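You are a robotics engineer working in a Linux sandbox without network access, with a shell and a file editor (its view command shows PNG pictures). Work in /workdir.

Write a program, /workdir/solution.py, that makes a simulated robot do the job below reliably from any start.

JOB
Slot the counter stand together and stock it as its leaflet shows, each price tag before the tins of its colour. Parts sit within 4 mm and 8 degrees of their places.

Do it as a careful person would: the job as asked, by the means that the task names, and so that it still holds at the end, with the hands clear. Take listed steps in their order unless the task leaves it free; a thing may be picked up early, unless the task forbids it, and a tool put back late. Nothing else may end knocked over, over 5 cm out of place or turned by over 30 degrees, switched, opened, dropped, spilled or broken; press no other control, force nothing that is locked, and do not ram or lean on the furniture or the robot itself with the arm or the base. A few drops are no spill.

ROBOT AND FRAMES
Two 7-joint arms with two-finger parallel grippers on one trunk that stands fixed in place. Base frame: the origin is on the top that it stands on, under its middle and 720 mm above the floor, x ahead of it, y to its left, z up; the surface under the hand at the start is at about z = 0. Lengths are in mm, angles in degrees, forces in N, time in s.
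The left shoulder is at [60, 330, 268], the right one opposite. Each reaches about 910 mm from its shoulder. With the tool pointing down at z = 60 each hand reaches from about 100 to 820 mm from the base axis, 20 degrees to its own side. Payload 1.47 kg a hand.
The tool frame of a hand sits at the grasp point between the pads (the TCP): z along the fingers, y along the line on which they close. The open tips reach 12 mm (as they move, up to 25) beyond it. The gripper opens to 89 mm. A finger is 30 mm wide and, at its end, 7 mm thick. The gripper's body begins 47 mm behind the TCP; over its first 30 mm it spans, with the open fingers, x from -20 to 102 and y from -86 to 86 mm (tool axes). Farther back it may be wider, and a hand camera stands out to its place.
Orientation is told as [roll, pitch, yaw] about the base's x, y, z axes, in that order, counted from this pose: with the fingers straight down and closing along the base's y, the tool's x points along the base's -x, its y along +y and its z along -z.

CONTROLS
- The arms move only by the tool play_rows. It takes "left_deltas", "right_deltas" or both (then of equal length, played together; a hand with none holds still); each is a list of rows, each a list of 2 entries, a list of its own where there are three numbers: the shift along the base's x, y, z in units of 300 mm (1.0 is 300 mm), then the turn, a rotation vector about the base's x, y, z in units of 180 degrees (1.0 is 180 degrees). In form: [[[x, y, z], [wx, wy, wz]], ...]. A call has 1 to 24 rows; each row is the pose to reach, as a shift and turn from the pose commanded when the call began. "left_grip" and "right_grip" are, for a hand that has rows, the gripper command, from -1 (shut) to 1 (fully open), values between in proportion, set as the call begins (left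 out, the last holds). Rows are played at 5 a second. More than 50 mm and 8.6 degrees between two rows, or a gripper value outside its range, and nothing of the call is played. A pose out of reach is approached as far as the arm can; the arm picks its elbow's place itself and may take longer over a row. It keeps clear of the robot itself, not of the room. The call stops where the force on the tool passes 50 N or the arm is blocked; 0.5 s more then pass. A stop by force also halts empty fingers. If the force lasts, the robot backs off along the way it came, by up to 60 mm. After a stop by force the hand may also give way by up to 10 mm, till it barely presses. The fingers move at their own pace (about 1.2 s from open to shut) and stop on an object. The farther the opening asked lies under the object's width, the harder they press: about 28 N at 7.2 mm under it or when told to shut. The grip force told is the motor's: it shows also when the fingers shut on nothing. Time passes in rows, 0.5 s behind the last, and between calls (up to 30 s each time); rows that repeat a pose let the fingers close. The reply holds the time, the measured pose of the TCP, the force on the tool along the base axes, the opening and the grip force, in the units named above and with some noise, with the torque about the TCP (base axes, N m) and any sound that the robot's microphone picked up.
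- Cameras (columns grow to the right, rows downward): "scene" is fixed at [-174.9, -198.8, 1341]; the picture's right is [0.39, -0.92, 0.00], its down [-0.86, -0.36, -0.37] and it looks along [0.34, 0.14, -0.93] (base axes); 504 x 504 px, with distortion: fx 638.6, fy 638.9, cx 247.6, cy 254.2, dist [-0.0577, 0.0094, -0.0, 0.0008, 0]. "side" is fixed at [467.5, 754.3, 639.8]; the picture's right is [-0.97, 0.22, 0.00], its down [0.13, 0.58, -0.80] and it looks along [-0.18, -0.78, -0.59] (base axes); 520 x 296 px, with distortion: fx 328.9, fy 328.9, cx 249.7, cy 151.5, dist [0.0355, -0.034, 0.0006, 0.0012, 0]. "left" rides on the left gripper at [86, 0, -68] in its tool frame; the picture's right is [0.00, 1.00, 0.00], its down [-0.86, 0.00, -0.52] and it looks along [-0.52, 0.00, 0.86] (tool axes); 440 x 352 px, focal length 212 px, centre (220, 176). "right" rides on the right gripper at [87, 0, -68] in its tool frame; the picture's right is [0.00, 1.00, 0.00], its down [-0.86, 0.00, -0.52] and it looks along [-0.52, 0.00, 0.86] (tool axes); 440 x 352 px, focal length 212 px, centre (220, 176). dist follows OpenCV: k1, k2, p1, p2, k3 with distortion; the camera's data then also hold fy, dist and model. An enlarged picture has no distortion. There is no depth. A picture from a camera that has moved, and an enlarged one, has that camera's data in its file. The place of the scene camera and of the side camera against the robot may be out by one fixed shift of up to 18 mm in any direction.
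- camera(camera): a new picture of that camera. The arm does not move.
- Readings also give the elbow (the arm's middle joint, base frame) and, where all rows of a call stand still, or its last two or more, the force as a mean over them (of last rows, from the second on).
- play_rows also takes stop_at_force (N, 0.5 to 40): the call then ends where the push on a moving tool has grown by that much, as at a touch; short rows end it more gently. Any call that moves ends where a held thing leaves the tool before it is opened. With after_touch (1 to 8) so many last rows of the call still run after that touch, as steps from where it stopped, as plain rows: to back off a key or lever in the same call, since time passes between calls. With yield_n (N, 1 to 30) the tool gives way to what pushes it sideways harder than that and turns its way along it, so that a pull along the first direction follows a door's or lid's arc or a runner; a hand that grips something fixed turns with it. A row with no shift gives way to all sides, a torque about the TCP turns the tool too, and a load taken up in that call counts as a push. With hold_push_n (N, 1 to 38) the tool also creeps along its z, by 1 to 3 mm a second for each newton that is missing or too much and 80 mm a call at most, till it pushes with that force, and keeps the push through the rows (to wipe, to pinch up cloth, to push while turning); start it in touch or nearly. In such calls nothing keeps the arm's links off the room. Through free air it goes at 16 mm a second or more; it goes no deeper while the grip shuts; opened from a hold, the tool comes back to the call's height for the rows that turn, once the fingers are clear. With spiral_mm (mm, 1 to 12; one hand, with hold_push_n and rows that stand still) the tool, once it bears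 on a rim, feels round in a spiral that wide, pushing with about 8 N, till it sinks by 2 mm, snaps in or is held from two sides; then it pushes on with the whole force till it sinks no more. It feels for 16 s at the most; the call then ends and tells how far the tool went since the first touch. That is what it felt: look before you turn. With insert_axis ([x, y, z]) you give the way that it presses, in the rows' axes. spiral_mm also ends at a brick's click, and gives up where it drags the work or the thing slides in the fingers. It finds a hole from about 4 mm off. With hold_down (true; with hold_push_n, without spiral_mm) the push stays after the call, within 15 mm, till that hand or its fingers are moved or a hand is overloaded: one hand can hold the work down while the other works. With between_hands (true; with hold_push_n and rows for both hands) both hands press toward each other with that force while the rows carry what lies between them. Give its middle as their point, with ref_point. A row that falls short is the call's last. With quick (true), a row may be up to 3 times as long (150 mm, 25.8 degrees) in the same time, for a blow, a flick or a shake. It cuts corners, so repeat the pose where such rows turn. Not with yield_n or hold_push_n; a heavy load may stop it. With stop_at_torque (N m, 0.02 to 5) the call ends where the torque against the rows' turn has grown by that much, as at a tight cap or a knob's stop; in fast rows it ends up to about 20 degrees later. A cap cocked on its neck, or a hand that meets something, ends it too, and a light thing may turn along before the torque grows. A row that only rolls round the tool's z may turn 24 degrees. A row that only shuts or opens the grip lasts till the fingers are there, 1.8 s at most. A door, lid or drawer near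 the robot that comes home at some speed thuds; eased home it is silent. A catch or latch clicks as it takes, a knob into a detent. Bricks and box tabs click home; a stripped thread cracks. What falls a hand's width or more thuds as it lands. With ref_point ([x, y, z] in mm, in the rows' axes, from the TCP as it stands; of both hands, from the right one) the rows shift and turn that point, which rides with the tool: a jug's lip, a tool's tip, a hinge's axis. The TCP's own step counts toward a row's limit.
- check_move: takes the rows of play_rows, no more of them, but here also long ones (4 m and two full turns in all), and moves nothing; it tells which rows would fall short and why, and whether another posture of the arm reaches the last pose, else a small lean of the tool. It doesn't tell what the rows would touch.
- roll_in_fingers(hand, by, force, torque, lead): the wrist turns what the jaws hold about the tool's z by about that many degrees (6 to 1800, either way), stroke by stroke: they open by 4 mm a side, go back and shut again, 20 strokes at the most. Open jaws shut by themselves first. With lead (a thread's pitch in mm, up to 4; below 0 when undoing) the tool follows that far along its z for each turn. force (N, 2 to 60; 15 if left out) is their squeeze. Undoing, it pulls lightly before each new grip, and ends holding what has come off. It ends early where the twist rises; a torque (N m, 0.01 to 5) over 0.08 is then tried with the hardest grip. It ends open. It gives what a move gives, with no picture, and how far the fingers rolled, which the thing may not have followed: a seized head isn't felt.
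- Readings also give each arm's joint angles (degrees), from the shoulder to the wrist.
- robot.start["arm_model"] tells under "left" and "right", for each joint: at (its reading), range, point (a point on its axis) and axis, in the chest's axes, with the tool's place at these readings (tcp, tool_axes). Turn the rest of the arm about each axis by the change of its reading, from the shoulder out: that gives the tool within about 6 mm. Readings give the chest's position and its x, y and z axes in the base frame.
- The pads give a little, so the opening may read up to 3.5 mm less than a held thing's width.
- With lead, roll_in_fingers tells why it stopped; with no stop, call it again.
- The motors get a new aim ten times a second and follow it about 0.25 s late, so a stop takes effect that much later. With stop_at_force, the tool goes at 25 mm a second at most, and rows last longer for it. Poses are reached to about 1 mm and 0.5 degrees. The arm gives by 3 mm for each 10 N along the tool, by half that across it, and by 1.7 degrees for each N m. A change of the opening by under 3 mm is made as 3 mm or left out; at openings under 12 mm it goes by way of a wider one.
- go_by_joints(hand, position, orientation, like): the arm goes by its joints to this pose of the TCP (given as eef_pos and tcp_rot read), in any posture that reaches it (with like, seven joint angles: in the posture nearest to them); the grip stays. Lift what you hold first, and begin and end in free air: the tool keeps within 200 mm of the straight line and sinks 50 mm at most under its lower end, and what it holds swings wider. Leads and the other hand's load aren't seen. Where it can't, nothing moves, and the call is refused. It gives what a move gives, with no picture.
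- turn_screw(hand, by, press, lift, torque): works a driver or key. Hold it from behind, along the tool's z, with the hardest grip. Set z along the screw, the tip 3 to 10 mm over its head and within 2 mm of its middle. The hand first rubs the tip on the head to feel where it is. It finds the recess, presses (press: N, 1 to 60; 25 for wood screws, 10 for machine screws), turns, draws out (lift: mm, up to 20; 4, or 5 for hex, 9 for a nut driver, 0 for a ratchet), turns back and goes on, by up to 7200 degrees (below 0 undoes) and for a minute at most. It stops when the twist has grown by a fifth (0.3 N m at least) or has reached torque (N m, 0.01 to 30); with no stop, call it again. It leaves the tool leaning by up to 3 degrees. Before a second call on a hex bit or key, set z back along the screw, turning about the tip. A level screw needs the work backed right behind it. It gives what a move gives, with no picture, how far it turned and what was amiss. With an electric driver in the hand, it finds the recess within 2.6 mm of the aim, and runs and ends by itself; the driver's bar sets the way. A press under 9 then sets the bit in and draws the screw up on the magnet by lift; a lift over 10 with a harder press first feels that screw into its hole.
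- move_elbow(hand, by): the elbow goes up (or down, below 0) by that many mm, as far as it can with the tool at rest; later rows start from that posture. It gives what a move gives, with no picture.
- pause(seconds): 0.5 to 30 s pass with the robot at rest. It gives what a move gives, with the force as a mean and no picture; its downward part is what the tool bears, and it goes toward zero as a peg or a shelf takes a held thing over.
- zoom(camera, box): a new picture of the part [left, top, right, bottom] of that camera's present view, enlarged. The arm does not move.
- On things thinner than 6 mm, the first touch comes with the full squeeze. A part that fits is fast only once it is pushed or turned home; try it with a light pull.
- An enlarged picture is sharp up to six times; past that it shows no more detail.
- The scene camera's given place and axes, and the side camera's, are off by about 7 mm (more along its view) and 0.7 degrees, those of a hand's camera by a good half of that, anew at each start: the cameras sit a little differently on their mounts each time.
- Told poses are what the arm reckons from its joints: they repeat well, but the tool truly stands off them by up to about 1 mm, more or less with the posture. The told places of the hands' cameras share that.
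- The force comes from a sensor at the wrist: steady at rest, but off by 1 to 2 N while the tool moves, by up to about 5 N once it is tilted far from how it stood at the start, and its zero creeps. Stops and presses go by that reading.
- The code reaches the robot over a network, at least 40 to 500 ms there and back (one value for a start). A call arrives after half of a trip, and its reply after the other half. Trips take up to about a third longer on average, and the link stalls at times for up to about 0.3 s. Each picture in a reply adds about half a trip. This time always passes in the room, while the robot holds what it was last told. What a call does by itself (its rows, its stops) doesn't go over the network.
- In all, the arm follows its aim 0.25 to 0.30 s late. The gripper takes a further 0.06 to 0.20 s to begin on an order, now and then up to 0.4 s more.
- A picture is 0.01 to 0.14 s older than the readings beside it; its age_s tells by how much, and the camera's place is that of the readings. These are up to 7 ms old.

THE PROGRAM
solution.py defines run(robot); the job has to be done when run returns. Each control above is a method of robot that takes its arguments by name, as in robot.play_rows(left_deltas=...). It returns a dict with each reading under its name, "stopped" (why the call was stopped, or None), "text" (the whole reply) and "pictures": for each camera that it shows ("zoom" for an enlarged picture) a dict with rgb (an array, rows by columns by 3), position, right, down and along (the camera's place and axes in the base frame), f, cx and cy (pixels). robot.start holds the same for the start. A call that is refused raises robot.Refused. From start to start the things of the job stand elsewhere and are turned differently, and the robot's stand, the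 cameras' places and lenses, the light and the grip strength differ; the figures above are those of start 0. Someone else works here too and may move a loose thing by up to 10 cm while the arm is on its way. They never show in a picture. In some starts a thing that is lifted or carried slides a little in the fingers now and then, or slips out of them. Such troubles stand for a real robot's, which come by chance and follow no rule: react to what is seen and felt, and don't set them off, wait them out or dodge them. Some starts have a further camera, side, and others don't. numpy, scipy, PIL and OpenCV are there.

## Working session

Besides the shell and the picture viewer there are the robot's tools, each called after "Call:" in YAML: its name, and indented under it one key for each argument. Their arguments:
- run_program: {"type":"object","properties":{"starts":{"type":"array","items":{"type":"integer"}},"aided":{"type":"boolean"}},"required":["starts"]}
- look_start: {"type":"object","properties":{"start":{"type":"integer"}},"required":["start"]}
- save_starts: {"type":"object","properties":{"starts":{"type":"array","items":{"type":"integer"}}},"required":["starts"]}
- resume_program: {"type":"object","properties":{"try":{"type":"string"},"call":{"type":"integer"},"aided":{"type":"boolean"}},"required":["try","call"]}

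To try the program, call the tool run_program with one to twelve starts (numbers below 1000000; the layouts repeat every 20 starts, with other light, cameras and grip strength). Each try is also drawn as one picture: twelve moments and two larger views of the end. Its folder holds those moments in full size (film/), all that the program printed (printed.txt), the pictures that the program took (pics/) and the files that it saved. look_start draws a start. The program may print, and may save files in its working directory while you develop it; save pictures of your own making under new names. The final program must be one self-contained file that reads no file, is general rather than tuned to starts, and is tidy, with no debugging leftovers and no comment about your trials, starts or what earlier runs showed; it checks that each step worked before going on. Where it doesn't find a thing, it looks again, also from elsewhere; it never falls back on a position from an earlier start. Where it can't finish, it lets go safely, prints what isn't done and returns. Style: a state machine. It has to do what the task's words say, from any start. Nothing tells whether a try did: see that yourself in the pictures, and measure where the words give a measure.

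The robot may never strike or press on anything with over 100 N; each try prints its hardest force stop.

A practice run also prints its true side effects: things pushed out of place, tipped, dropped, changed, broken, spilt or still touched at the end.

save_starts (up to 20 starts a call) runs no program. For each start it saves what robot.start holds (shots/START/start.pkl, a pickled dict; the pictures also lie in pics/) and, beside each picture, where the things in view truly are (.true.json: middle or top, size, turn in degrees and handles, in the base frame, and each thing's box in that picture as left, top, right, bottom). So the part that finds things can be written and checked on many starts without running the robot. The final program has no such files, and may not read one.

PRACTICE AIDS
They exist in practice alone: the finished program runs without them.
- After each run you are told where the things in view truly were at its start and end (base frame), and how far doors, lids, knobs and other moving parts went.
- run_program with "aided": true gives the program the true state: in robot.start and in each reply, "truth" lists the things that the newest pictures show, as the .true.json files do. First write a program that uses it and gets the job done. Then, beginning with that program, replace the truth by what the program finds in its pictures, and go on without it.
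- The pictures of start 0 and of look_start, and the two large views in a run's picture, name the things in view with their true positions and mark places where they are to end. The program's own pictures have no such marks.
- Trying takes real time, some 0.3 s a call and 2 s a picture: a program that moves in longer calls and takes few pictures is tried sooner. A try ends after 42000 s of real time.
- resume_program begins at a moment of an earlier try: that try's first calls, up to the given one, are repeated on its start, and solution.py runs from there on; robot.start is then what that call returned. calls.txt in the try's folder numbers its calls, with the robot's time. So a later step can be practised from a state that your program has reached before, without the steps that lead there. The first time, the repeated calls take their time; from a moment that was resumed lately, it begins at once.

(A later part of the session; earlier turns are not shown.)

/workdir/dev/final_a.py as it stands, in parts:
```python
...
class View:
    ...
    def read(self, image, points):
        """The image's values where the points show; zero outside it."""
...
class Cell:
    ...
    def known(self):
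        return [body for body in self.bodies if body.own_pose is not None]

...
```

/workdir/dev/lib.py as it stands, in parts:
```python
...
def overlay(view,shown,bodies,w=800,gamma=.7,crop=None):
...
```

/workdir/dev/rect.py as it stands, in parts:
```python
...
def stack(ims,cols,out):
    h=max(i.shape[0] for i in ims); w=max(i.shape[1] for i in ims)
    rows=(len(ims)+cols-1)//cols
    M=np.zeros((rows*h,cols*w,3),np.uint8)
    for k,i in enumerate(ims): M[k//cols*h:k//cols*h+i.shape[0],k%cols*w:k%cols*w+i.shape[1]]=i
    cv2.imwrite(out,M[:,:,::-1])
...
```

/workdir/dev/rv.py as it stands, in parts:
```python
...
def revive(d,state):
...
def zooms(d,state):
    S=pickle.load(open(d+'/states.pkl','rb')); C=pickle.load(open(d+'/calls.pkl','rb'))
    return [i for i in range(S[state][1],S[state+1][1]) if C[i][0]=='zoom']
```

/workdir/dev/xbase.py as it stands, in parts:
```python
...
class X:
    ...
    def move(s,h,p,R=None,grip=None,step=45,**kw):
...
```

```bash
cd /workdir && cat src/80_layout.py
```

```text
# ------------------------------------------------------------------ layout

SLANTS = apply(yaws(np.arange(0, 360, 45)), [(0.7, 0, 1)])[:, 0]  # directions to look down from


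def tilted(circle_part, step, tilts):
    """Turns with each of the tilts about a part's length, at headings over so many degrees."""
    return paired(yaws(np.arange(0, circle_part, step)), pose_of(turn=np.outer(tilts, X)))


def levelled(pose):
    """The pose turned the least way, so that one of its axes stands upright."""
    axis = pose[:3, np.abs(pose[2, :3]).argmax()]
    axis = axis * np.sign(axis[2])
    return pose_of(pose[:3, 3], unit(np.cross(axis, Z)) * angle(axis, Z)) @ moved(pose, -pose[:3, 3])


def around(place, reach, height):
    """Points that fill a box on the table round a place."""
    return grid(span(reach, reach), span(reach, reach), (2, height)) + place * [1, 1, 0]


def edge_points(body, most=60):
    return apply(body.pose, body.shape.dots[thinned(len(body.shape.dots), most)])


def resting_play(part):
    """How far a part at rest may well be off from where it was seen, in its own six directions."""
    level = np.sqrt(1 - np.minimum(part.pose[2, :3] ** 2, 1))
    turns = {TIN: (0.5, 0.5, 0), TAG: (3, 1, 3)}.get(part.shape, (1, 0.4, 0.6))
    return np.r_[0.8 + 2.2 * level, turns]


def slid(tool, hold, reach):
    """Poses to which a part may have slid and turned between the pads."""
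    steps = reach * grid(span(1, 0.125), [0], span(1, 0.15), [0], span(1, 0.125), [0])
    return tool @ pose_of(steps[:, :3] + 12 * Z, steps[:, 3:]) @ pose_of(-12 * Z) @ hold


def held_play(hold):
    """The same for a part in the fingers, which can slide and turn between the pads."""
    across = np.minimum(np.abs(hold[1, :3]), 1)
    return np.r_[2 + 3 * np.sqrt(1 - across**2), 0.5 + 2.5 * across]


class Layout:
    """The things of the job, and the ways to find them."""

    AREA = np.array([[110, -560], [560, 560]])
    # The merits of a thing that is gone, that is where it should be, that a search may take, and beyond doubt.
    ABSENT, SURE, FOUND, PLAIN = 0.13, 0.3, 0.37, 0.55
    FOOT_PLAY = np.array([6, 6, 6, 0.6, 0.6, 3])
    CAMERA_PLAY, STATION_PLAY = np.repeat([9, 0.8], 3), np.repeat([0.6, 0.08], 3)

    def __init__(self, cell):
        self.cell = cell
        self.foot, self.leaflet = Body("stand foot", FOOT, "grey"), Body("leaflet", LEAFLET, "paper")
        self.rack, self.tray = Body("board rack", RACK, "wood"), Body("tray", TRAY, "grey")
        self.crates, self.carton = Body("crates", CRATES, "blue"), Body("carton", CARTON)
        self.boards = [Body("header board", CROSS["header"], "brown"),
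                       Body("side board", SIDE, "red"), Body("side board", SIDE, "red"),
                       Body("middle board", CROSS["middle"], "orange"), Body("front board", CROSS["front"], "cream")]
        self.tins = [Body(f"{flavour} tin", TIN, flavour) for flavour in FLAVOURS * 2]
        self.tags = [Body(f"{flavour} tag", TAG, flavour) for flavour in FLAVOURS]
        self.parts = self.boards + self.tins + self.tags
        cell.bodies += [self.foot, self.leaflet, self.rack, self.tray, self.crates, self.carton, *self.parts]
        self.overview, self.flavours, self.last_seen, self.missing = [], None, {}, set()

    def places(self, step, heights=(0,), near=None, reach=0):
        """Places all over the work area, or round one place."""
        low, high = self.AREA if near is None else near[:2] + [[-reach], [reach]]
        return grid(np.arange(low[0], high[0], step), np.arange(low[1], high[1], step), heights)

    def find(self, views, body, places, turns, play, tries=4, sure=SURE):
        """Search for a body; it is left out of the model if it isn't found."""
        body.base = None
        found = search(views, body, self.cell.known(), places, turns, play, tries) > sure
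        if not found:
            body.pose = None
        return found

    def wider_looks(self):
        """The wide views of the work area, again and again, each time with one more from elsewhere."""
        yield self.overview
        for y, side in ((0, 0.5), (-280, 0.3), (280, -0.3), (0, -0.5), (-280, -0.2), (280, 0.2)):
            station = self.cell.look(around(np.array([330, y, 0]), 170, 60), [(-0.3, side, 1)])
            self.overview += self.cell.shoot(station)
            yield self.overview

    def from_two_sides(self, points, towards, grain=0.5):
        """Views of the points from about one of the directions, and from the far side of that."""
        first = self.cell.look(points, towards)
        views = self.cell.shoot(first, points, grain)
        back = 0.6 * unit((points.mean(0) - first.pose[:3, 3]) * [1, 1, 0]) + Z
        return views + self.cell.shoot(self.cell.look(points, apply(yaws([-60, 0, 60]), [back])[:, 0]), points, grain)

    # the foot and the cameras

    def find_anywhere(self, body, headings):
        if not any(self.find(views, body, self.places(10), yaws(headings), np.array([9, 9, 0, 0, 0, 5]), 6,
                             max(0.42 - 0.04 * looks, self.SURE)) for looks, views in enumerate(self.wider_looks())):
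            raise Unseen(f"the {body.name} is not to be seen")

    def take_overview(self):
        for arm in self.cell.arms.values():
            arm.park()
        self.overview = self.cell.shoot(self.cell.station("scene"), grid(*self.AREA.T, [0]))

    def sight_foot(self, station):
        """Close views of the foot, where its corners show in the first, and how much better it fits turned about."""
        foot, start, results = self.foot, self.foot.pose, []
        wide = self.cell.shoot(station, around(foot.place, 260, 40), 3)
        station.camera.balance(wide[0])
        for turn in (0, 180):
            merit = search(wide, foot, self.cell.known(), self.places(7, near=start[:3, 3], reach=100),
                           yaws(heading(start) + turn + span(6, 6)), self.FOOT_PLAY, sunk=40)
            results.append((merit, foot.pose @ pose_of(turn=turn * Z)))
        merit, foot.pose = best_of(results)
        if merit < self.SURE:
            foot.pose = start
            return []
        views = self.cell.shoot(station, foot.corners)
        corners = views[0].pixels(apply(foot.pose, FOOT_BOX))
        foot.pose = pose_of(foot.place * [1, 1, 0], heading(foot.pose) * Z)
        return [(views, corners, results[1][0] - results[0][0])]

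    def walk_round_foot(self):
        """Sightings of the foot by the scene camera, and by each hand's camera from three sides."""
        sightings = self.sight_foot(self.cell.station("scene"))
        if not sightings:
            self.overview = [view for view in self.overview if view.camera.name in HANDS]
        for arm in self.cell.arms.values():
            for towards in ((0, 0.7, 1), (-0.55, 0, 1), (0, -0.7, 1))[::SENSE[arm.hand]]:
                station = self.cell.look(edge_points(self.foot), [towards], [arm])
                sightings += self.sight_foot(station)
                self.overview += self.cell.shoot(station)
                if not sightings:
                    raise Unseen("the stand's foot is lost from sight")
            arm.park()
        return sightings

    def foot_corners(self, views):
        """Where the foot's corners show in the first view, as these views alone have it."""
        foot, start = self.foot, self.foot.pose
        climb(views, foot, [foot], 0.6 * self.FOOT_PLAY)
        fit(views, [foot], [foot], {foot: self.FOOT_PLAY})
        corners, foot.pose = views[0].pixels(apply(foot.pose, FOOT_BOX)), start
        return corners

    def align(self, play, views, corners):
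        """Move the foot and the cameras until its corners show there in the views; returns each view's miss."""
        starts = [thing.pose for thing in play]

        def misses(state):
            for (thing, scale), start, step in zip(play.items(), starts, state.reshape(-1, 6)):
                thing.pose = start @ pose_of(*(scale * step).reshape(2, 3))
            points = apply(self.foot.pose, FOOT_BOX)
            return np.array([(view.pixels(points) - pixels) * view.pixel_size(self.foot.place)
                             for view, pixels in zip(views, corners)])

        best = least_squares(lambda state: np.append(state, misses(state)), np.zeros(6 * len(play)), loss="soft_l1")
        return norm(misses(best.x)).mean(-1)

    def calibrate(self):
        """Look at the foot from several sides, to learn where it is and how each camera sits."""
        foot = self.foot
        sightings, corners, votes = zip(*self.walk_round_foot())
        firsts = [views[0] for views in sightings]
        play = {foot: np.array([20, 20, 0, 0, 0, 5]), **{view.camera: self.CAMERA_PLAY for view in firsts}}
        self.align(play, firsts, corners)
        foot.pose = foot.pose @ pose_of(turn=180 * (sum(votes) > 0) * Z)
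        misses = self.align(play, firsts, [self.foot_corners(views) for views in sightings])
        agreed = [views for views, miss in zip(sightings, misses) if miss < 3]
        if any([views[0].camera.name for views in agreed].count(hand) < 2
               or apart(np.eye(4), self.cell.cameras[hand].pose)[1] > 3 for hand in HANDS):
            raise Unseen("the views of the stand's foot don't agree")
        views = sum(agreed, [])
        fit(views, [foot], [foot], {**play, **{view.station: self.STATION_PLAY for view in views}}, (1.5, 1, 0.7))

    # the surroundings

    def read_leaflet(self):
        """Find the leaflet and read from it the flavours' order, left to right."""
        cell, leaflet = self.cell, self.leaflet
        places = grid(np.arange(380, 620, 7), np.arange(-200, 460, 7), [0])
        poses = paired(pose_of(places), yaws(span(16, 8) - 90))
        for views in self.wider_looks():
            if read_plan_view(views, leaflet, cell.known(), poses)[1] > 0.3:
                points = apply(leaflet.pose @ SHEET, grid((-100, 210), (0, 200), [1]))
                close = cell.shoot(cell.look(points, [(leaflet.pose @ SHEET)[:3, 2] + Z]), points, 1.2)
                steps = grid(span(24, 3), span(24, 3), [0], [0], [0], span(12, 4))
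                near = leaflet.pose @ pose_of(steps[:, :3], steps[:, 3:])
                self.flavours, score = read_plan_view(close, leaflet, cell.known(), near)
                if score > 0.5:
                    climb(close + views, leaflet, cell.known(), np.array([8, 14, 0, 0, 0, 7]))
                    return
            leaflet.pose = None
        raise Unseen("the leaflet is not to be read")

    def find_crates(self):
        """Place the crates where the views turn blue across their edges."""
        poses = pose_of(grid(np.arange(320, 560, 5), np.arange(-520, -40, 5), [0]), -90 * Z)
        inward, scores = 10 * CRATES.ways[:, [1, 0, 2]], 0
        for view in self.overview:
            blue = cv2.morphologyEx(np.float32(view.likeness("blue") > 0.3), cv2.MORPH_CLOSE, np.ones((15, 15)))
            clear = (1 - blue) * open_pixels(view, self.crates, self.cell.known(), 0)
            scores += (view.read(blue, apply(poses, CRATES.dots + inward))
                       * view.read(clear, apply(poses, CRATES.dots - inward))).mean(-1)
        if scores.max() > 0.3:
            self.crates.pose = self.carton.pose = poses[scores > 0.9 * scores.max()].mean(0)

    def find_surroundings(self):
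        self.read_leaflet()
        self.find_crates()
        self.find_anywhere(self.rack, np.arange(-180, 0, 7.5))
        self.cell.keep_out = [HEAD, LOW_ZONE]

    # loose parts

    def ways_to_rest(self, part, near, reach):
        """How a part may rest, the likeliest first: places, turns, play, and a bonus to its merit."""
        def anywhere(step, heights):
            return self.places(step, heights, near, reach)

        half = part.shape.high
        if part in self.last_seen:
            last = self.last_seen[part]
            nearby = last[:3, 3] + grid(span(9, 3), span(9, 3), span(4, 4))
            yield nearby, moved(last, -last[None, :3, 3]), 3 * ANY_WAY, 0.02
        if part.shape is TIN:
            yield anywhere(6, [half[2] + 2]), yaws([-90]), (5, 5, 2, 0.5, 0.5, 0), 0.08
            yield anywhere(7, [half[1] + 2]), tilted(180, 12, [90]), (5, 2, 5, 2, 7, 0), 0
        elif part.shape is TAG:
            rail = grid(span(100, 3), [RAIL_Y], [RAIL_TOP + TAG_BRIDGE - half[2]])
            yield apply(self.tray.pose, rail), yaws([heading(self.tray.pose)]), (3, 2, 1, 1, 0.3, 1), 0.1
            yield anywhere(5, [half[2] + 2]), tilted(180, 15, [0]), (4, 4, 2, 1, 0.3, 8), 0.04
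            yield anywhere(5, [half[1] + 2]), tilted(180, 15, [90]), (4, 2, 4, 1, 8, 0.3), 0.04
            yield anywhere(5, [half[2]]), tilted(180, 15, (-60, -30, 30, 60)), (4, 4, 4, 15, 6, 10), 0
        else:
            rows = apply(self.rack.pose, grid(span(120, 6), span(100, 3), [RACK_TOP + half[2]]))
            ways = heading(self.rack.pose) + np.array([0, 180] if part.shape is SIDE else [0])
            yield rows, yaws(*(way + span(4, 2) for way in ways)), (5, 2.5, 0.5, 0.3, 0.2, 1), 0.1
            yield anywhere(10, [half[1] + 2]), tilted(360, 8, (-90, 90)), (8, 2, 8, 1, 5, 1), 0
            yield anywhere(10, [RIB_TOP - 10, RIB_TOP + 2]), tilted(360, 8, (-90, 90)), (8, 10, 8, 10, 5, 7), -0.01
        if part in self.last_seen or part in self.missing:
            for heights in np.arange(10, 130, 12).reshape(2, -1):
                yield anywhere(12, heights), ANY_TURN, np.repeat([min(0.3 * norm(half), 9), 10], 3), -0.04

    def find_part(self, views, part, near=None, reach=0):
        """Search for a part round a place, or all over the work area."""
        results, part.base = [(0, None)], None
        for places, turns, play, bonus in self.ways_to_rest(part, near, reach):
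            merit = search(views, part, self.cell.known(), places, turns, np.array(play))
            if merit > self.FOUND:
                doubtful = part in self.last_seen and merit < self.PLAIN
                results.append((merit + (min(bonus, 0.02) if doubtful else bonus), part.pose))
            if bonus >= 0.08 and merit + bonus > self.PLAIN + 0.2 * (part in self.last_seen):
                break
        part.pose = best_of(results)[1]
        return part.pose is not None

    def find_boards(self):
        views = self.from_two_sides(apply(self.rack.pose, grid((-130, 130), (-100, 100), (8, 130))),
                                    [(-0.15, 0.45, 1), (-0.15, -0.45, 1)])
        for board in self.boards:
            self.find_part(views, board)
        climb(views, self.rack, self.cell.known(), np.array([9, 9, 0, 0, 0, 2]))
        self.reconcile(views, [self.rack, *self.boards])

    def find_goods(self):
        for views in self.wider_looks():
            found = [tin.place for tin in self.tins if self.find_part(views, tin)]
            if len(found) > 2:
                break
        else:
            raise Unseen("the tins are not to be seen")
        middle = np.mean(found, 0) * [1, 1, 0] - 30 * X
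        views = self.from_two_sides(middle + grid((-130, 110), (-140, 170), (12, 60)), [(0, 0.4, 1), (0, -0.4, 1)])
        views += [view for view in self.overview if view.camera.name == "scene"]
        for tin in self.tins:
            if tin.pose is None or not self.confirm(views, tin, np.array([3, 3, 2, 0.3, 0.3, 0])):
                self.find_part(views, tin, middle, 230)
        self.find_tray(views, middle)
        self.reconcile(views, [self.tray, *self.tins])
        for tag in self.tags:
            self.find_part(views, tag, self.tray.place, 230)

    def find_tray(self, views, near):
        """Its rail hardly shows, so the tins tell which way it faces: they stand towards its back."""
        tray, play = self.tray, np.array([8, 8, 0, 0, 0, 4])
        if not self.find(views, tray, self.places(8, near=near, reach=80), yaws(np.arange(-180, 0, 6)), play, 4, 0.2):
            raise Unseen("the tray is not to be seen")
        if sum(apply(inv(tray.pose), tin.place)[1] for tin in self.tins if tin.pose is not None) < 0:
            tray.pose = tray.pose @ pose_of(turn=180 * Z)
            climb(views, tray, self.cell.known(), play / 2)

    def reconcile(self, views, bodies):
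        """Fit the bodies and the places of the cameras together, so that the views agree."""
        bodies = [body for body in bodies if body.pose is not None]
        fit(views, bodies, self.cell.known(), {**{view.station: 2 * self.STATION_PLAY for view in views},
                                               **{body: resting_play(body) for body in bodies}}, (3, 2, 1.5, 1))

    def lose(self, part):
        """Take a part out of the model, and remember where to look for it."""
        self.last_seen[part], self.cell.keep_out = part.pose, [HEAD, LOW_ZONE]
        part.base = None
        part.pose = None

    def confirm(self, views, part, play):
        """Fit a part to the views; it counts as lost if they don't show it about where it should be."""
        start = part.pose
        if climb(views, part, self.cell.known(), play) > self.SURE:
            if part.shape is TIN and part in self.last_seen and upside_down(views, part, self.cell.known()):
                part.pose = part.pose @ pose_of(turn=180 * X)
            return True
        part.pose = start
        self.lose(part)
        return False

    def audit(self, views):
        """Lose each loose part that the views should show but don't, or whose rack has moved; True if there is none."""
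        bodies, start = self.cell.known(), self.rack.pose
        loose = [part for part in self.cell.standing() if part in self.parts and part.base is None]
        if set(loose) & set(self.boards) and share_in_sight(views, self.rack, bodies) > 0.1:
            self.follow(views, self.rack)
        missing = [part for part in loose if part in self.boards and apart(start, self.rack.pose)[0] > 6
                   or share_in_sight(views, part, bodies) > 0.2
                   and evidence(views, part, bodies, part.pose[None], 2).prod() < self.ABSENT**2]
        for part in missing:
            self.lose(part)
        return not missing

    def follow(self, views, body):
        """Search round its place for a thing that holds parts, in case it has been moved."""
        bodies = self.cell.known()
        merit, start = climb(views, body, bodies, np.array([3, 3, 0, 0, 0, 1])), body.pose
        if search(views, body, bodies, self.places(6, near=body.place, reach=115),
                  yaws(heading(start) + span(40, 5)), np.array([5, 5, 0, 0, 0, 3])) < max(merit + 0.08, 0.25):
            body.pose = start

    def look_round(self, part):
        """Look closely where a part was last seen, for it and for all that has been moved; True if it is found."""
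        holder = self.rack if part in self.boards else self.tray
        near = self.last_seen.get(part, holder.pose)[:3, 3]
        views = self.from_two_sides(around(near, 150, 70), CHANCE.permutation(SLANTS)[:3] + 0.4 * Z)
        self.audit(views)
        for body in (self.foot, self.rack, self.tray):
            if share_in_sight(views, body, self.cell.known()) > 0.4:
                self.follow(views, body)
        for lost in self.parts:
            if lost is part or lost.own_pose is None and lost not in self.missing:
                self.find_part(views, lost, near, 220)
                if lost.pose is not None and norm((lost.place - near)[:2]) > 130 and not self.stands_ready(lost):
                    self.lose(lost)
        return part.pose is not None

    def seek(self, part):
        """Look for a lost part where it was last seen, and then all over the work area."""
        for arm in self.cell.arms.values():
            arm.rise()
        last = self.last_seen.get(part)
        if self.look_round(part) or self.last_seen.get(part) is not last and self.look_round(part):
            return
        self.missing.add(part)
        self.take_overview()
        for views in self.wider_looks():
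            if self.find_part(views, part):
                self.lose(part)
                if self.look_round(part):
                    self.missing.remove(part)
                    break
        self.overview = []

    def study(self, part):
        """Look closely at the ends of a part that lies about, to learn just how it lies and which way up."""
        cell, views, half = self.cell, [], part.shape.high
        length = np.eye(3)[half.argmax()]
        for end in (-length, length):
            face = apply(part.pose, (half.max() + 1) * end + 0.7 * grid(*[span(1, 1)] * 3) * half * (1 - length))
            views += cell.shoot(cell.look(face, [0.7 * part.pose[:3, :3] @ end + Z]),
                                apply(part.pose, part.shape.corners + 6 * unit(part.shape.corners)))
        results, stations = [], {view.station: self.STATION_PLAY for view in views}
        for level, turn in itertools.product((False, True), [0] if part.shape in (TIN, SIDE) else (0, 180)):
            part.pose = best_of(results or [(0, part.pose)])[1] @ pose_of(turn=turn * X)
            if level:
                part.pose = levelled(part.pose)
            turns = 0.3 + 4 * np.abs(part.pose[2, :3]) if level else (8, 4, 4)
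            climb(views, part, cell.known(), np.r_[4, 4, 5, turns])
            fit(views, [part], cell.known(), {part: np.r_[3, 3, 3, turns], **stations})
            merit = evidence(views, part, cell.known(), part.pose[None], 0.3).mean()
            results.append((merit + (0.03 * part.pose[2, 2] + 0.04 * level) * (part.shape is TAG), part.pose))
        part.pose = best_of(results)[1]
        if part.shape is TIN:
            part.pose = frame(part.place, Z + 0.01 * X, part.pose[:3, 2])
        return self.confirm(views, part, 0.3 * ANY_WAY)

    def squared(self, part, grip):
        """The part's pose, turned about the grip, without the slight tilt that its measurement may have."""
        level = levelled(part.pose)
        if apart(level, part.pose)[1] > 4.5 and not self.in_rack(part):
            return part.pose
        return moved(level, (part.pose @ grip - level @ grip)[:3, 3])

    def in_rack(self, part):
        return part in self.boards and self.stands_ready(part) and self.rack.distance(part.place * [[1, 1, 0]])[0] < 1

    def stands_ready(self, part):
        """Whether a part stands upright; a tag has to be on the tray's rail as well."""
        pose = inv(self.tray.pose) @ part.pose
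        return pose[2, 2] > 0.97 and (part.shape is not TAG or abs(pose[1, 3] - RAIL_Y) < 4 and pose[2, 3] > 21)

    def loose(self, name):
        return [part for part in self.cell.known() if part.name == name and part.base is None]

    def update(self, name):
        """Find what is lost, and make sure of the next part if it lies about."""
        for part in 2 * self.parts:
            if part.own_pose is None and (part.name == name or part not in self.missing):
                self.seek(part)
        if not self.loose(name):
            raise Unseen(f"the {name} is not to be seen")
        self.cell.keep_out = [HEAD]
        for part in self.loose(name):
            if not self.stands_ready(part) and not self.study(part):
                raise Unseen(f"the {name} is not where it was")

    # the stand

    def built(self):
        return [self.foot] + [part for part in self.parts if part.base is self.foot]

    def register(self, views):
        """Shift the stand to where the first view has it, and the other views, which count too, to agree with that."""
        bodies, shifts, scores = self.cell.known(), grid(span(8, 1), span(8, 1), [0]), {}
        for view, body in itertools.product(views, self.built()):
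            length = len(view.outline(body, bodies)[0]) * body.shape.step
            edges = evidence([view], body, bodies, moved(body.pose, shifts), 1)[0]
            scores[view.station] = scores.get(view.station, 100) + length * edges
        first, trust = scores.pop(views[0].station), 1 - 0.3 * np.tanh((norm(shifts[:, None] - shifts) / 4) ** 2)
        joint = first + sum((trust * score).max(-1) for score in scores.values())
        best = (joint * (1 - 0.015 * norm(shifts))).argmax()
        self.foot.pose = moved(self.foot.pose, shifts[best])
        for station, score in scores.items():
            station.pose = moved(station.pose, shifts[best] - shifts[(trust[best] * score).argmax()])

    def stand_shows(self, views):
        """Fit the stand to the views; True if they show it about where it should be."""
        foot, bodies = self.foot, self.cell.known()
        self.register(views)
        fit(views, self.built(), bodies, {foot: np.array([3, 3, 0.5, 0, 0, 0.6])}, (2.5, 1.5))
        merits = [merit_of(views, body, bodies) for body in self.built() if share_in_sight(views, body, bodies) > 0.1]
        return bool(merits) and max(np.median(merits), merits[0] - 0.1) > self.SURE

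    def follow_foot(self, views):
        """Make sure where the stand is; it may have been moved."""
        foot = self.foot
        foot.pose = start = pose_of(foot.place * [1, 1, 0], heading(foot.pose) * Z)
        if not self.stand_shows(views):
            self.follow(views, foot)
            if not self.stand_shows(views):
                foot.pose = start
                raise Unseen("the stand is not where it was")

    def look_at_stand(self, aside):
        """Views of all that is built, from the front, or so much aside of it, and from behind."""
        self.follow_foot(self.cell.shoot(self.cell.look(around(self.foot.place, 190, 60), [Z])))
        points = np.vstack([edge_points(body, 16) for body in self.built()])
        return self.anchored(self.from_two_sides(points, [self.foot.pose[:3, :3] @ (aside, -0.7, 1)]))

    def frames(self, views):
        """The play of the stand and of the views, in the frame of the first view."""
        stations = {view.station: self.STATION_PLAY / 2 for view in views if view.station is not views[0].station}
        return {self.foot: np.array([0.25, 0.25, 0.15, 0.03, 0.03, 0.15]), **stations}

    def anchored(self, views):
        """The views, after they and the stand have been brought to agree."""
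        self.register(views)
        fit(views, self.built(), self.cell.known(), self.frames(views), (2.5, 1.5, 1))
        return views

    def gauge(self, views, part, play, poses=()):
        """Measure a part against the stand in anchored views; returns the part's merit."""
        bodies = self.cell.known()
        results = [(climb(views, part, bodies, scope) + bonus, part.pose)
                   for scope, bonus in ((play / 4, 0.02), (play, 0), (play + 3, -0.03))]
        if len(poses):
            scan(views, part, bodies, poses, 1.5)
            results.append((climb(views, part, bodies, play / 2) - 0.02, part.pose))
        part.pose = best_of(results)[1]
        fit(views, [*self.built(), part], bodies, {**self.frames(views), part: play / 2}, (1.5, 1, 0.7))
        return merit_of(views, part, bodies)
```

```bash
cd /workdir && cat > /tmp/a.py <<'E'
exec(open('/workdir/dev/rv.py').read())
d='/workdir/runs/061_start312'
ims=[]
for s in (120,123,135):
    job,cell,L,V=revive(d,s+1); z=zooms(d,s); print(z)
    for i in z[1:]: ims.append(overlay(V[i],[job.move.part],cell.known(),440))
stack(ims,3,'/workdir/my/m.png')
E
python3 /tmp/a.py
```

```text
[687, 691, 701, 707]
[711, 715, 732, 741]
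[822, 826, 836, 844]
```

View /workdir/my/m.png

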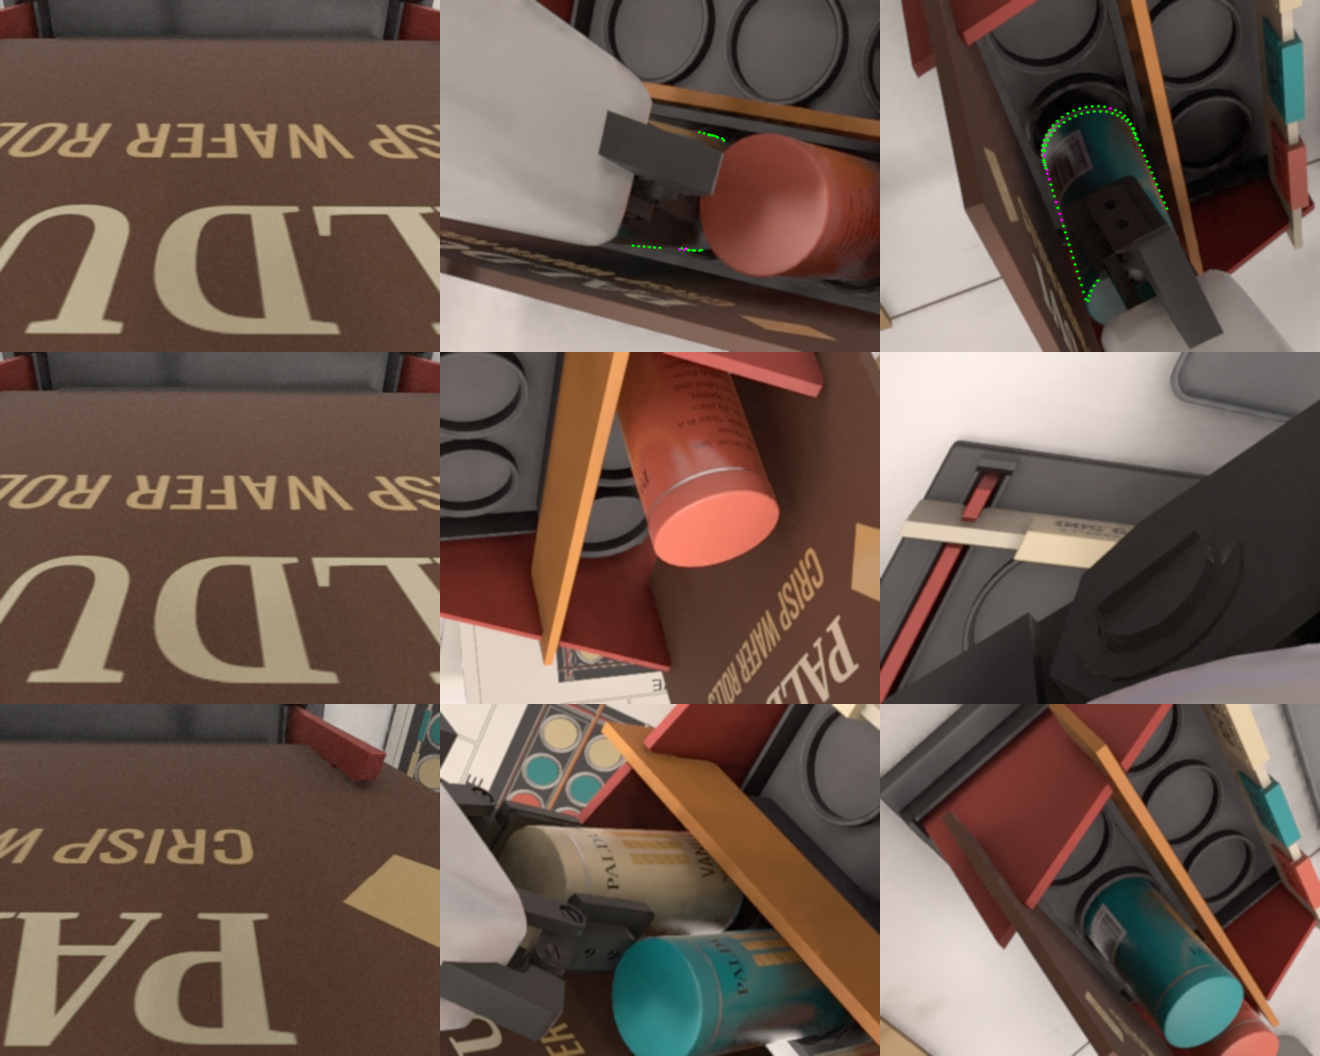

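```bash
cd /workdir && cat src/60_cell.py src/65_seats.py; awk '/^== 135 /,/^== 137 /' runs/061_start312/log.txt | cut -c1-110 | tr -s ' ' | sed 's/F \[.*//' | head -50
```

```text
# -------------------------------------------------------------------- cell

class Cell:
    """The robot, its cameras, and the model of what stands round it."""

    def __init__(self, robot):
        self.robot, self.readings = robot, dict(robot.start)
        self.arms = {hand: Arm(self, hand) for hand in HANDS}
        self.whim = 0  # how much chance has a say in where to look from
        self.margin = 1  # the least room for the fingers in a planned grip
        self.forget()
        self.mounts = {hand: inv(arm.tool) @ self.cameras[hand].whole.eye for hand, arm in self.arms.items()}

    def forget(self):
        """Know nothing but the robot, and its cameras as they are told."""
        self.cameras = {name: Camera(name, picture) for name, picture in self.robot.start["pictures"].items()}
        self.bodies = [Body("pole", POLE, pose=np.eye(4))]
        self.keep_out = [HEAD, LOW_ZONE, TALL_ZONE]

    def call(self, control, **arguments):
        try:
            reply = getattr(self.robot, control)(**arguments)
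        except self.robot.Refused as refusal:
            raise Setback(f"{control} was refused: {refusal}") from refusal
        self.readings.update(reply)
        for arm in self.arms.values():
            if arm.load is not None:
                arm.load.pose = arm.tool @ arm.hold
        return reply

    def known(self):
        return [body for body in self.bodies if body.own_pose is not None]

    def standing(self):
        loads = [arm.load for arm in self.arms.values()]
        return [body for body in self.known() if body not in loads]

    def zones(self):
        return [Body("zone", shape, pose=np.eye(4)) for shape in self.keep_out]

    def obstacles(self):
        return self.standing() + self.zones()

    def station(self, name):
        """Where the camera stands, once the arms have come to rest."""
        camera = self.cameras[name]
        self.call("pause", seconds=1.3)
        if name in HANDS:
            camera.whole.station.pose = self.arms[name].tool @ self.mounts[name]
        return Station(camera, camera.whole.station.pose,
                       [screen for arm in self.arms.values() for screen in arm.screens(name)])

    def shoot(self, station, points=None, grain=0.5):
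        """Up to four enlarged views that cover the points, at about `grain` mm a pixel or finer."""
        whole = station.camera.whole
        boxes = [np.r_[0, 0, whole.size]]
        if points is not None:
            pixels, margin = whole.pixels(points), 2 + 8 / whole.pixel_size(points.mean(0))
            low = np.clip(pixels.min(0) - margin, 0, whole.size)
            size = np.clip(pixels.max(0) + margin, 0, whole.size) - low
            zoom = np.clip(whole.pixel_size(points.mean(0)) / grain, 1, 6)
            counts = np.clip(np.ceil(size * zoom / whole.size - 0.2), 1, 2)
            half = whole.size * np.clip((size / counts / whole.size).max(), 1 / 6, 1) / 2
            middles = np.clip(low + (grid(*map(np.arange, counts)) + 0.5) * size / counts, half, whole.size - half)
            boxes = np.hstack([middles - half, middles + half])
        return [View(station, self.call("zoom", camera=station.camera.name, box=box.tolist())["pictures"]["zoom"])
                for box in boxes]

    def viewpoints(self, arm, points, towards):
        """Postures from which the arm's camera sees the points, each with a cost, the best first."""
        middle = (points.min(0) + points.max(0)) / 2
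        nearest = max(1.7 * norm(points - middle).max(), 190)
        ways = grid(np.arange(0, 360, 20), (15, 30, 45, 60))
        ways = np.vstack([Rotation.from_euler("ZY", ways, degrees=True).apply(Z), unit(towards)])
        offsets = np.vstack([ways * (nearest + more) for more in (0, 70, 160, 270)])
        bodies = self.known() + arm.other.screens(arm.hand)
        here = arm.tool @ self.mounts[arm.hand]
        into_tool = inv(self.mounts[arm.hand] @ pose_of(turn=10 * X))
        rolls = pose_of(turn=np.outer(np.arange(0, 360, 20), Z))
        joints, costs = [], []
        for index, offset in enumerate([here[:3, 3] - middle, *offsets]):
            astray = angle(offset, np.array(towards)).min()
            if astray > 75:
                continue
            tools = frame(middle + offset, X, -offset) @ rolls @ into_tool if index else arm.tool[None]
            postures = posture(arm.hand, tools) if index else arm.joints[None]
            usable = ~np.isnan(postures[:, 0])
            if not usable.any():
                continue
            hidden = np.any([body.hides(middle + offset, points, -0.3) for body in bodies], 0)
            local = apply(inv(tools[usable] @ self.mounts[arm.hand]), points)
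            beside = (np.abs(local[..., :2] / np.maximum(local[..., 2:], 1) + (0, 0.2)) > (1, 0.62)).any(-1)
            joints.append(postures[usable])
            costs.append(astray + 90 * (hidden | beside).mean(-1) + 0.03 * norm(offset) + 10 * bool(index)
                         + self.whim * CHANCE.random()
                         + 0.05 * np.abs(postures[usable] - arm.joints).max(-1)
                         + 0.1 * angle(tools[usable, :3, 2], -Z)
                         + 0.08 * np.maximum(SENSE[arm.hand] * tools[usable, 1, 3], 0))
        if not costs:
            return []
        joints, costs = np.vstack(joints), np.concatenate(costs)
        return [(costs[index], arm, joints[index]) for index in np.argsort(costs)]

    def look(self, points, towards, arms=None, busy=None):
        """Bring a hand's camera to where it sees the points, from about one of the directions.

        With `busy`, the other arm stays where it is and keeps room for these postures.
        """
        choices = [choice for arm in arms or self.arms.values()
                   for choice in self.viewpoints(arm, points[thinned(len(points), 60)], towards)]
        tries = 0
        for _, arm, joints in sorted(choices, key=lambda choice: choice[0]):
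            if busy is not None and arm.other.elbow_room(busy, joints).min() < 35:
                continue
            if np.array_equal(joints, arm.joints):
                return self.station(arm.hand)
            if tries < 5 and arm.rooms(joints[None], busy is None).min() > 35:
                tries += 1
                if arm.route(joints, busy is None) is not None:
                    arm.travel(joints)
                    return self.station(arm.hand)
        raise Unseen("no place to look from")


# ------------------------------------------------------------------- seats

@dataclass
class Seat:
    """A part's place in the stand, in the foot's frame."""
    name: str
    pose: np.ndarray
    way_in: np.ndarray  # offsets from the place, from just clear of the seat to past all that may catch
    pushes: tuple = (15, 24)  # the forces to try in pressing the part home
    part: Body = None
    tries: int = 0

    @property
    def lead(self):
        return self.way_in[0, 2]

    def way_from(self, height):
        """What is left of the way in, for a part at that height."""
        passed = max((self.way_in[:, 2] >= height).sum(), 1)
        return [np.minimum(self.way_in[passed - 1], (np.inf, np.inf, height)), *self.way_in[passed:]]

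    def poses(self, shape):
        """The part's poses in this seat that look alike, each with a cost for facing another way."""
        turns = span(180, 18)[1:] if shape is TIN else np.array([0] if shape is SIDE else [0, 180])
        return [(self.pose @ pose_of(turn=turn * Z), 0.06 * abs(turn)) for turn in turns]

    def snags(self, part, foot):
        """Poses in which the part may be left hanging in this seat, with one end too high or both."""
        home = min((foot.pose @ pose for pose, _ in self.poses(part.shape)), key=lambda pose: apart(pose, part.pose)[1])
        left, right = grid(*[np.arange(0, self.lead, 1.5)] * 2).T
        pitches, bottom = np.degrees(np.arctan2(left - right, 2 * part.shape.high[0])), part.shape.low * Z
        ways = (itertools.product([0 * X], yaws(np.arange(0, 180, 30))[:, :3, 1]) if part.shape is TIN
                else itertools.product(np.outer((-2, 0, 2), X), [Y]))
        return np.vstack([home @ pose_of(bottom + shift + np.outer(left + right, Z / 2), np.outer(pitches, axis))
                          for shift, axis in ways]) @ pose_of(-bottom)

    def watched_from(self, foot):
        """Directions from which a part in this seat shows its face."""
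        turns = (-35, 0, 35, 145, 180, 215) if "board" in self.name else (-50, -25, 0, 25, 50)
        return [(foot.pose @ self.pose @ pose_of(turn=turn * Z))[:3, :3] @ (0, -1, 0.9) for turn in turns]


def seats_for(flavours):
    """The seats in the order of the leaflet's steps, for the flavours from left to right."""
    def straight(first_mouth, last_mouth):
        return np.outer((first_mouth + 4, last_mouth - 6), Z)

    side_z, groove, clip = PLATE_TOP + SIDE.high[2], GROOVE_TOP - PLATE_TOP, 2 * TAG_HALF[2] - TAG_BRIDGE
    seats = [Seat("side board", pose_of((x, 0, side_z), 90 * Z), straight(groove, groove))
             for x in (-GROOVE_X, GROOVE_X)]
    for name in ("header", "middle", "front"):
        (y, floor), (height, depth) = SIDE_SLOTS[name], CROSS_BOARDS[name]
        top = side_z + floor - depth + height
        way_in = straight(side_rim(y + MOUTH_HALF) - floor + depth, side_rim(y) - floor)
        if name == "header":  # the sides rock until it holds them, so it straddles them behind their slots first
            way_in = np.array([way_in[0] + 4 * Y, (0, 4, depth - 6), (0, 0.5, depth - 11), way_in[1]])
        seats.append(Seat(f"{name} board", pose_of((0, y, top - height / 2)), way_in))
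    columns = list(zip(flavours, (-RING_X, 0, RING_X)))
    seats += [Seat(f"{flavour} tag", pose_of((x, y, top + TAG_BRIDGE - TAG_HALF[2])), straight(clip, clip))
              for flavour, x in columns]
    ring = straight(RING_HEIGHT, RING_HEIGHT + 2)
    return seats + [Seat(f"{flavour} tin", pose_of((x, row, floor + TIN_HEIGHT / 2)), ring, (8, 16))
                    for row, floor in ((RING_Y, STEP_TOP), (-RING_Y, PLATE_TOP)) for flavour, x in columns]


== 135 aim t 1741.70 vanilla tin
# 822 zoom right 212
# 823 play r t 1750.60 [397.3 -2.3 210. ] [ -0.1 9.1 -91.3] 
# 824 play r t 1754.30 [396.5 -2.4 146.1] [ -0.1 9.1 -91.3] 
# 826 zoom right 357
# 827 go_b l t 1766.90 [228.7 408.4 487.7] [ 0.1 -1.3 140.1] 
# 828 go_b l t 1768.50 [260.3 381.8 470.8] [ -0.5 -2.5 142.5] 
# 829 go_b l t 1770.00 [285.9 345.5 453.2] [ -1.8 -3.8 144.7] 
# 830 go_b l t 1771.40 [302.1 300.3 434.9] [ -3.6 -3.8 146.9] 
# 831 go_b l t 1772.80 [308.1 250.7 415.6] [ -5.6 -3.5 148.9] 
# 832 go_b l t 1775.40 [212.6 68.6 402.9] [ 3. -15.2 137.2] 
# 833 go_b l t 1777.20 [ 5.3 -20.1 385.6] [ 1.1 -31.2 125.7] 
# 834 go_b l t 1780.60 [214.3 -78.2 280.9] [-50.1 13.8 112.5] 
# 836 zoom left 874
# 837 go_b r t 1792.00 [396.6 -2.3 196.2] [ -0.1 9.1 -91.3] 
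# 838 go_b r t 1794.20 [357.4 -77. 454.5] [ -0.2 0.1 -85.9] 
# 839 go_b r t 1796.10 [ 184.8 -223.7 502.9] [ -0.2 0. -85.9] 
# 840 go_b r t 1798.30 [ 342.2 -380.4 577.5] [ 0.2 -0.1 -136.3] 
# 841 go_b l t 1800.30 [378.2 -50.1 279. ] [-16.8 -15.7 146.5] 
# 842 go_b l t 1802.30 [547.9 33.3 320.6] [ 28. -14.4 141.8] 
# 844 zoom left 777
 gauge vanilla tin 0.00 3
!! SETBACK the vanilla tin is not seen in the fingers
== 136 recover t 1804.60 vanilla tin
== 137 carry t 1804.60 vanilla tin
```

```bash
cd /workdir && cat runs/060_start312/pics/507_zoom.json; echo; cat runs/060_start312/pics/505_zoom.json; echo; cat dev/lib.py | head -40; cat dev/ed.py; cat src/10_geometry.py | grep -A3 "^def " | grep -v '^--' | head -90
```

```text
{"position": [348.5, -544.0, 180.0], "right": [-0.5894, -0.8078, 0.0019], "down": [-0.6914, 0.5056, 0.5162], "along": [-0.4179, 0.3029, -0.8565], "f": 369.6, "cx": 211.4, "cy": 80.9, "age_s": 0.028}
{"position": [319.4, -268.1, 478.8], "right": [-0.9814, -0.1039, 0.1615], "down": [-0.1514, 0.9358, -0.3184], "along": [-0.1181, -0.337, -0.9341], "f": 1275.2, "cx": 214.9, "cy": 401.1, "age_s": 0.033}
import glob,pickle,sys,time,os
sys.path.insert(0,'/workdir/dev')
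from rect import stack
for f in sorted(glob.glob('/workdir/src/*.py')): exec(compile(open(f).read(),f,'exec'))
np.set_printoptions(suppress=True,precision=2,linewidth=170)
def six(p): return np.r_[p[:3,3],turn_of(p)]
def overlay(view,shown,bodies,w=800,gamma=.7,crop=None):
    im=(255*(np.clip(view.rgb,0,255)/255)**gamma).astype(np.uint8); o=np.zeros(2)
    if crop is not None:
        px=view.pixels(crop); lo=np.clip(px.min(0)-10,0,view.size-20).astype(int); hi=np.clip(px.max(0)+10,lo+20,view.size).astype(int); im=im[lo[1]:hi[1],lo[0]:hi[0]]; o=lo
    s=w/max(im.shape[:2]); im=cv2.resize(im,None,fx=s,fy=s,interpolation=cv2.INTER_CUBIC if s>1 else cv2.INTER_AREA)
    for b in shown:
        d,_,ok=view.match(b,bodies,0.8)
        for p,k in zip((view.pixels(apply(b.pose,d))-o+.5)*s-.5,ok): cv2.circle(im,tuple(int(v) for v in np.rint(p*8)),6,(0,255,0) if k else (255,0,255),-1,cv2.LINE_AA,3)
    return im
def tpose(t,z=None): return pose_of([*t['centre'][:2],t['centre'][2] if z is None else z],[0,0,t['yaw']])
import json
def support(views, body, bodies):
    """What shares of the body's edges and of its skin the views bear out, and what share they see."""
    edges = np.concatenate([view.match(body, bodies, 0.8)[2] for view in views])
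    skin = apply(body.pose, body.shape.skin)
    colour = np.concatenate([view.read(view.likeness(body.colour), skin[view.sees(skin, bodies, body)])
                             for view in views])
    return edges.sum() / max(len(edges), 1), colour.sum() / max(len(colour), 1), len(edges) / len(body.shape.dots)


def truth(k):
    T={}
    for f in sorted(glob.glob(f'/workdir/shots/{k if os.path.isdir("/workdir/shots/"+str(k)) else k%20}/pics/*.true.json')):
        j=json.load(open(f)); j=j if isinstance(j,list) else j.get('things',j)
        for t in j: T[(t['name'],tuple(t['centre']))]=t
    return list(T.values())
import sys
def sub(f,a,b,n=1):
    p='/workdir/src/'+f if '/' not in f else f; s=open(p).read()
    assert s.count(a)>=1,(f,a[:60])
    assert n==0 or s.count(a)==n,(f,a[:60],s.count(a))
    open(p,'w').write(s.replace(a,b))
def between(f,a,b,new):
    p='/workdir/src/'+f if '/' not in f else f; s=open(p).read(); assert s.count(a)==1,(f,a,s.count(a)); i=s.index(a); j=s.index(b,i+len(a)) if b else len(s)
    open(p,'w').write(s[:i]+new+s[j:])
def pose_of(shift=(0, 0, 0), turn=(0, 0, 0)):
    """Pose(s) from shift(s) and rotation vector(s)."""
    shift, turn = np.broadcast_arrays(np.asarray(shift, float), np.asarray(turn, float))
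    pose = np.zeros(shift.shape[:-1] + (4, 4))
def yaws(*values):
    return pose_of(turn=np.outer(np.concatenate(values), Z))


def paired(poses, steps):
    """Each of the poses, followed by each of the steps."""
    return (poses[:, None] @ steps).reshape(-1, 4, 4)

def frame(origin, y_axis, z_axis):
    """Pose with the given z axis, and its y axis as near as can be to the given one."""
    z_axis = unit(z_axis)
    x_axis = unit(np.cross(y_axis, z_axis))
def turn_of(pose):
    return Rotation.from_matrix(pose[..., :3, :3]).as_rotvec(degrees=True)


def heading(pose):
    return np.degrees(np.arctan2(pose[1, 0], pose[0, 0]))


def moved(pose, shift):
    """The pose shifted along the base's axes."""
    return pose_of(shift) @ pose

def apart(first, second):
    """Distance and angle between two poses."""
    step = inv(first) @ second
    return norm(step[..., :3, 3]), norm(turn_of(step))
def apply(pose, points):
    """Points carried by one pose, or by each of many."""
    return np.asarray(points) @ np.swapaxes(pose[..., :3, :3], -1, -2) + (
        pose[:3, 3] if pose.ndim == 2 else pose[..., None, :3, 3])
def inv(pose):
    return np.linalg.inv(pose)


def norm(vectors):
    return np.linalg.norm(vectors, axis=-1)


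def unit(vectors):
    return np.asarray(vectors) / np.maximum(norm(vectors), 1e-9)[..., None]


def angle(first, second):
    return np.degrees(np.arccos(np.clip(np.sum(unit(first) * unit(second), -1), -1, 1)))


def grid(*values):
    """All combinations of the values, one to a row."""
    return np.stack(np.meshgrid(*values, indexing="ij"), -1).reshape(-1, len(values)).astype(float)

def span(reach, step):
    """Values from -reach to reach, with 0 among them."""
    count = int(np.ceil(reach / step))
    return np.linspace(-reach, reach, 2 * count + 1)
def box(xs, ys, zs):
    return Solid(grid(xs, ys, zs))


def slab(outline, ys):
    """A convex outline in x and z, drawn out along y."""
    return Solid([(x, y, z) for x, z in outline for y in ys])

def circle(x, y, z, radius, count=36):
    turns = np.linspace(0, 2 * np.pi, count + 1)
    return np.column_stack([x + radius * np.cos(turns), y + radius * np.sin(turns), turns * 0 + z])

def dotted(lines, step):
    """Points along polylines, and the lines' directions there."""
    points, ways = [np.zeros((0, 3))], [np.zeros((0, 3))]
    for line in lines:
```

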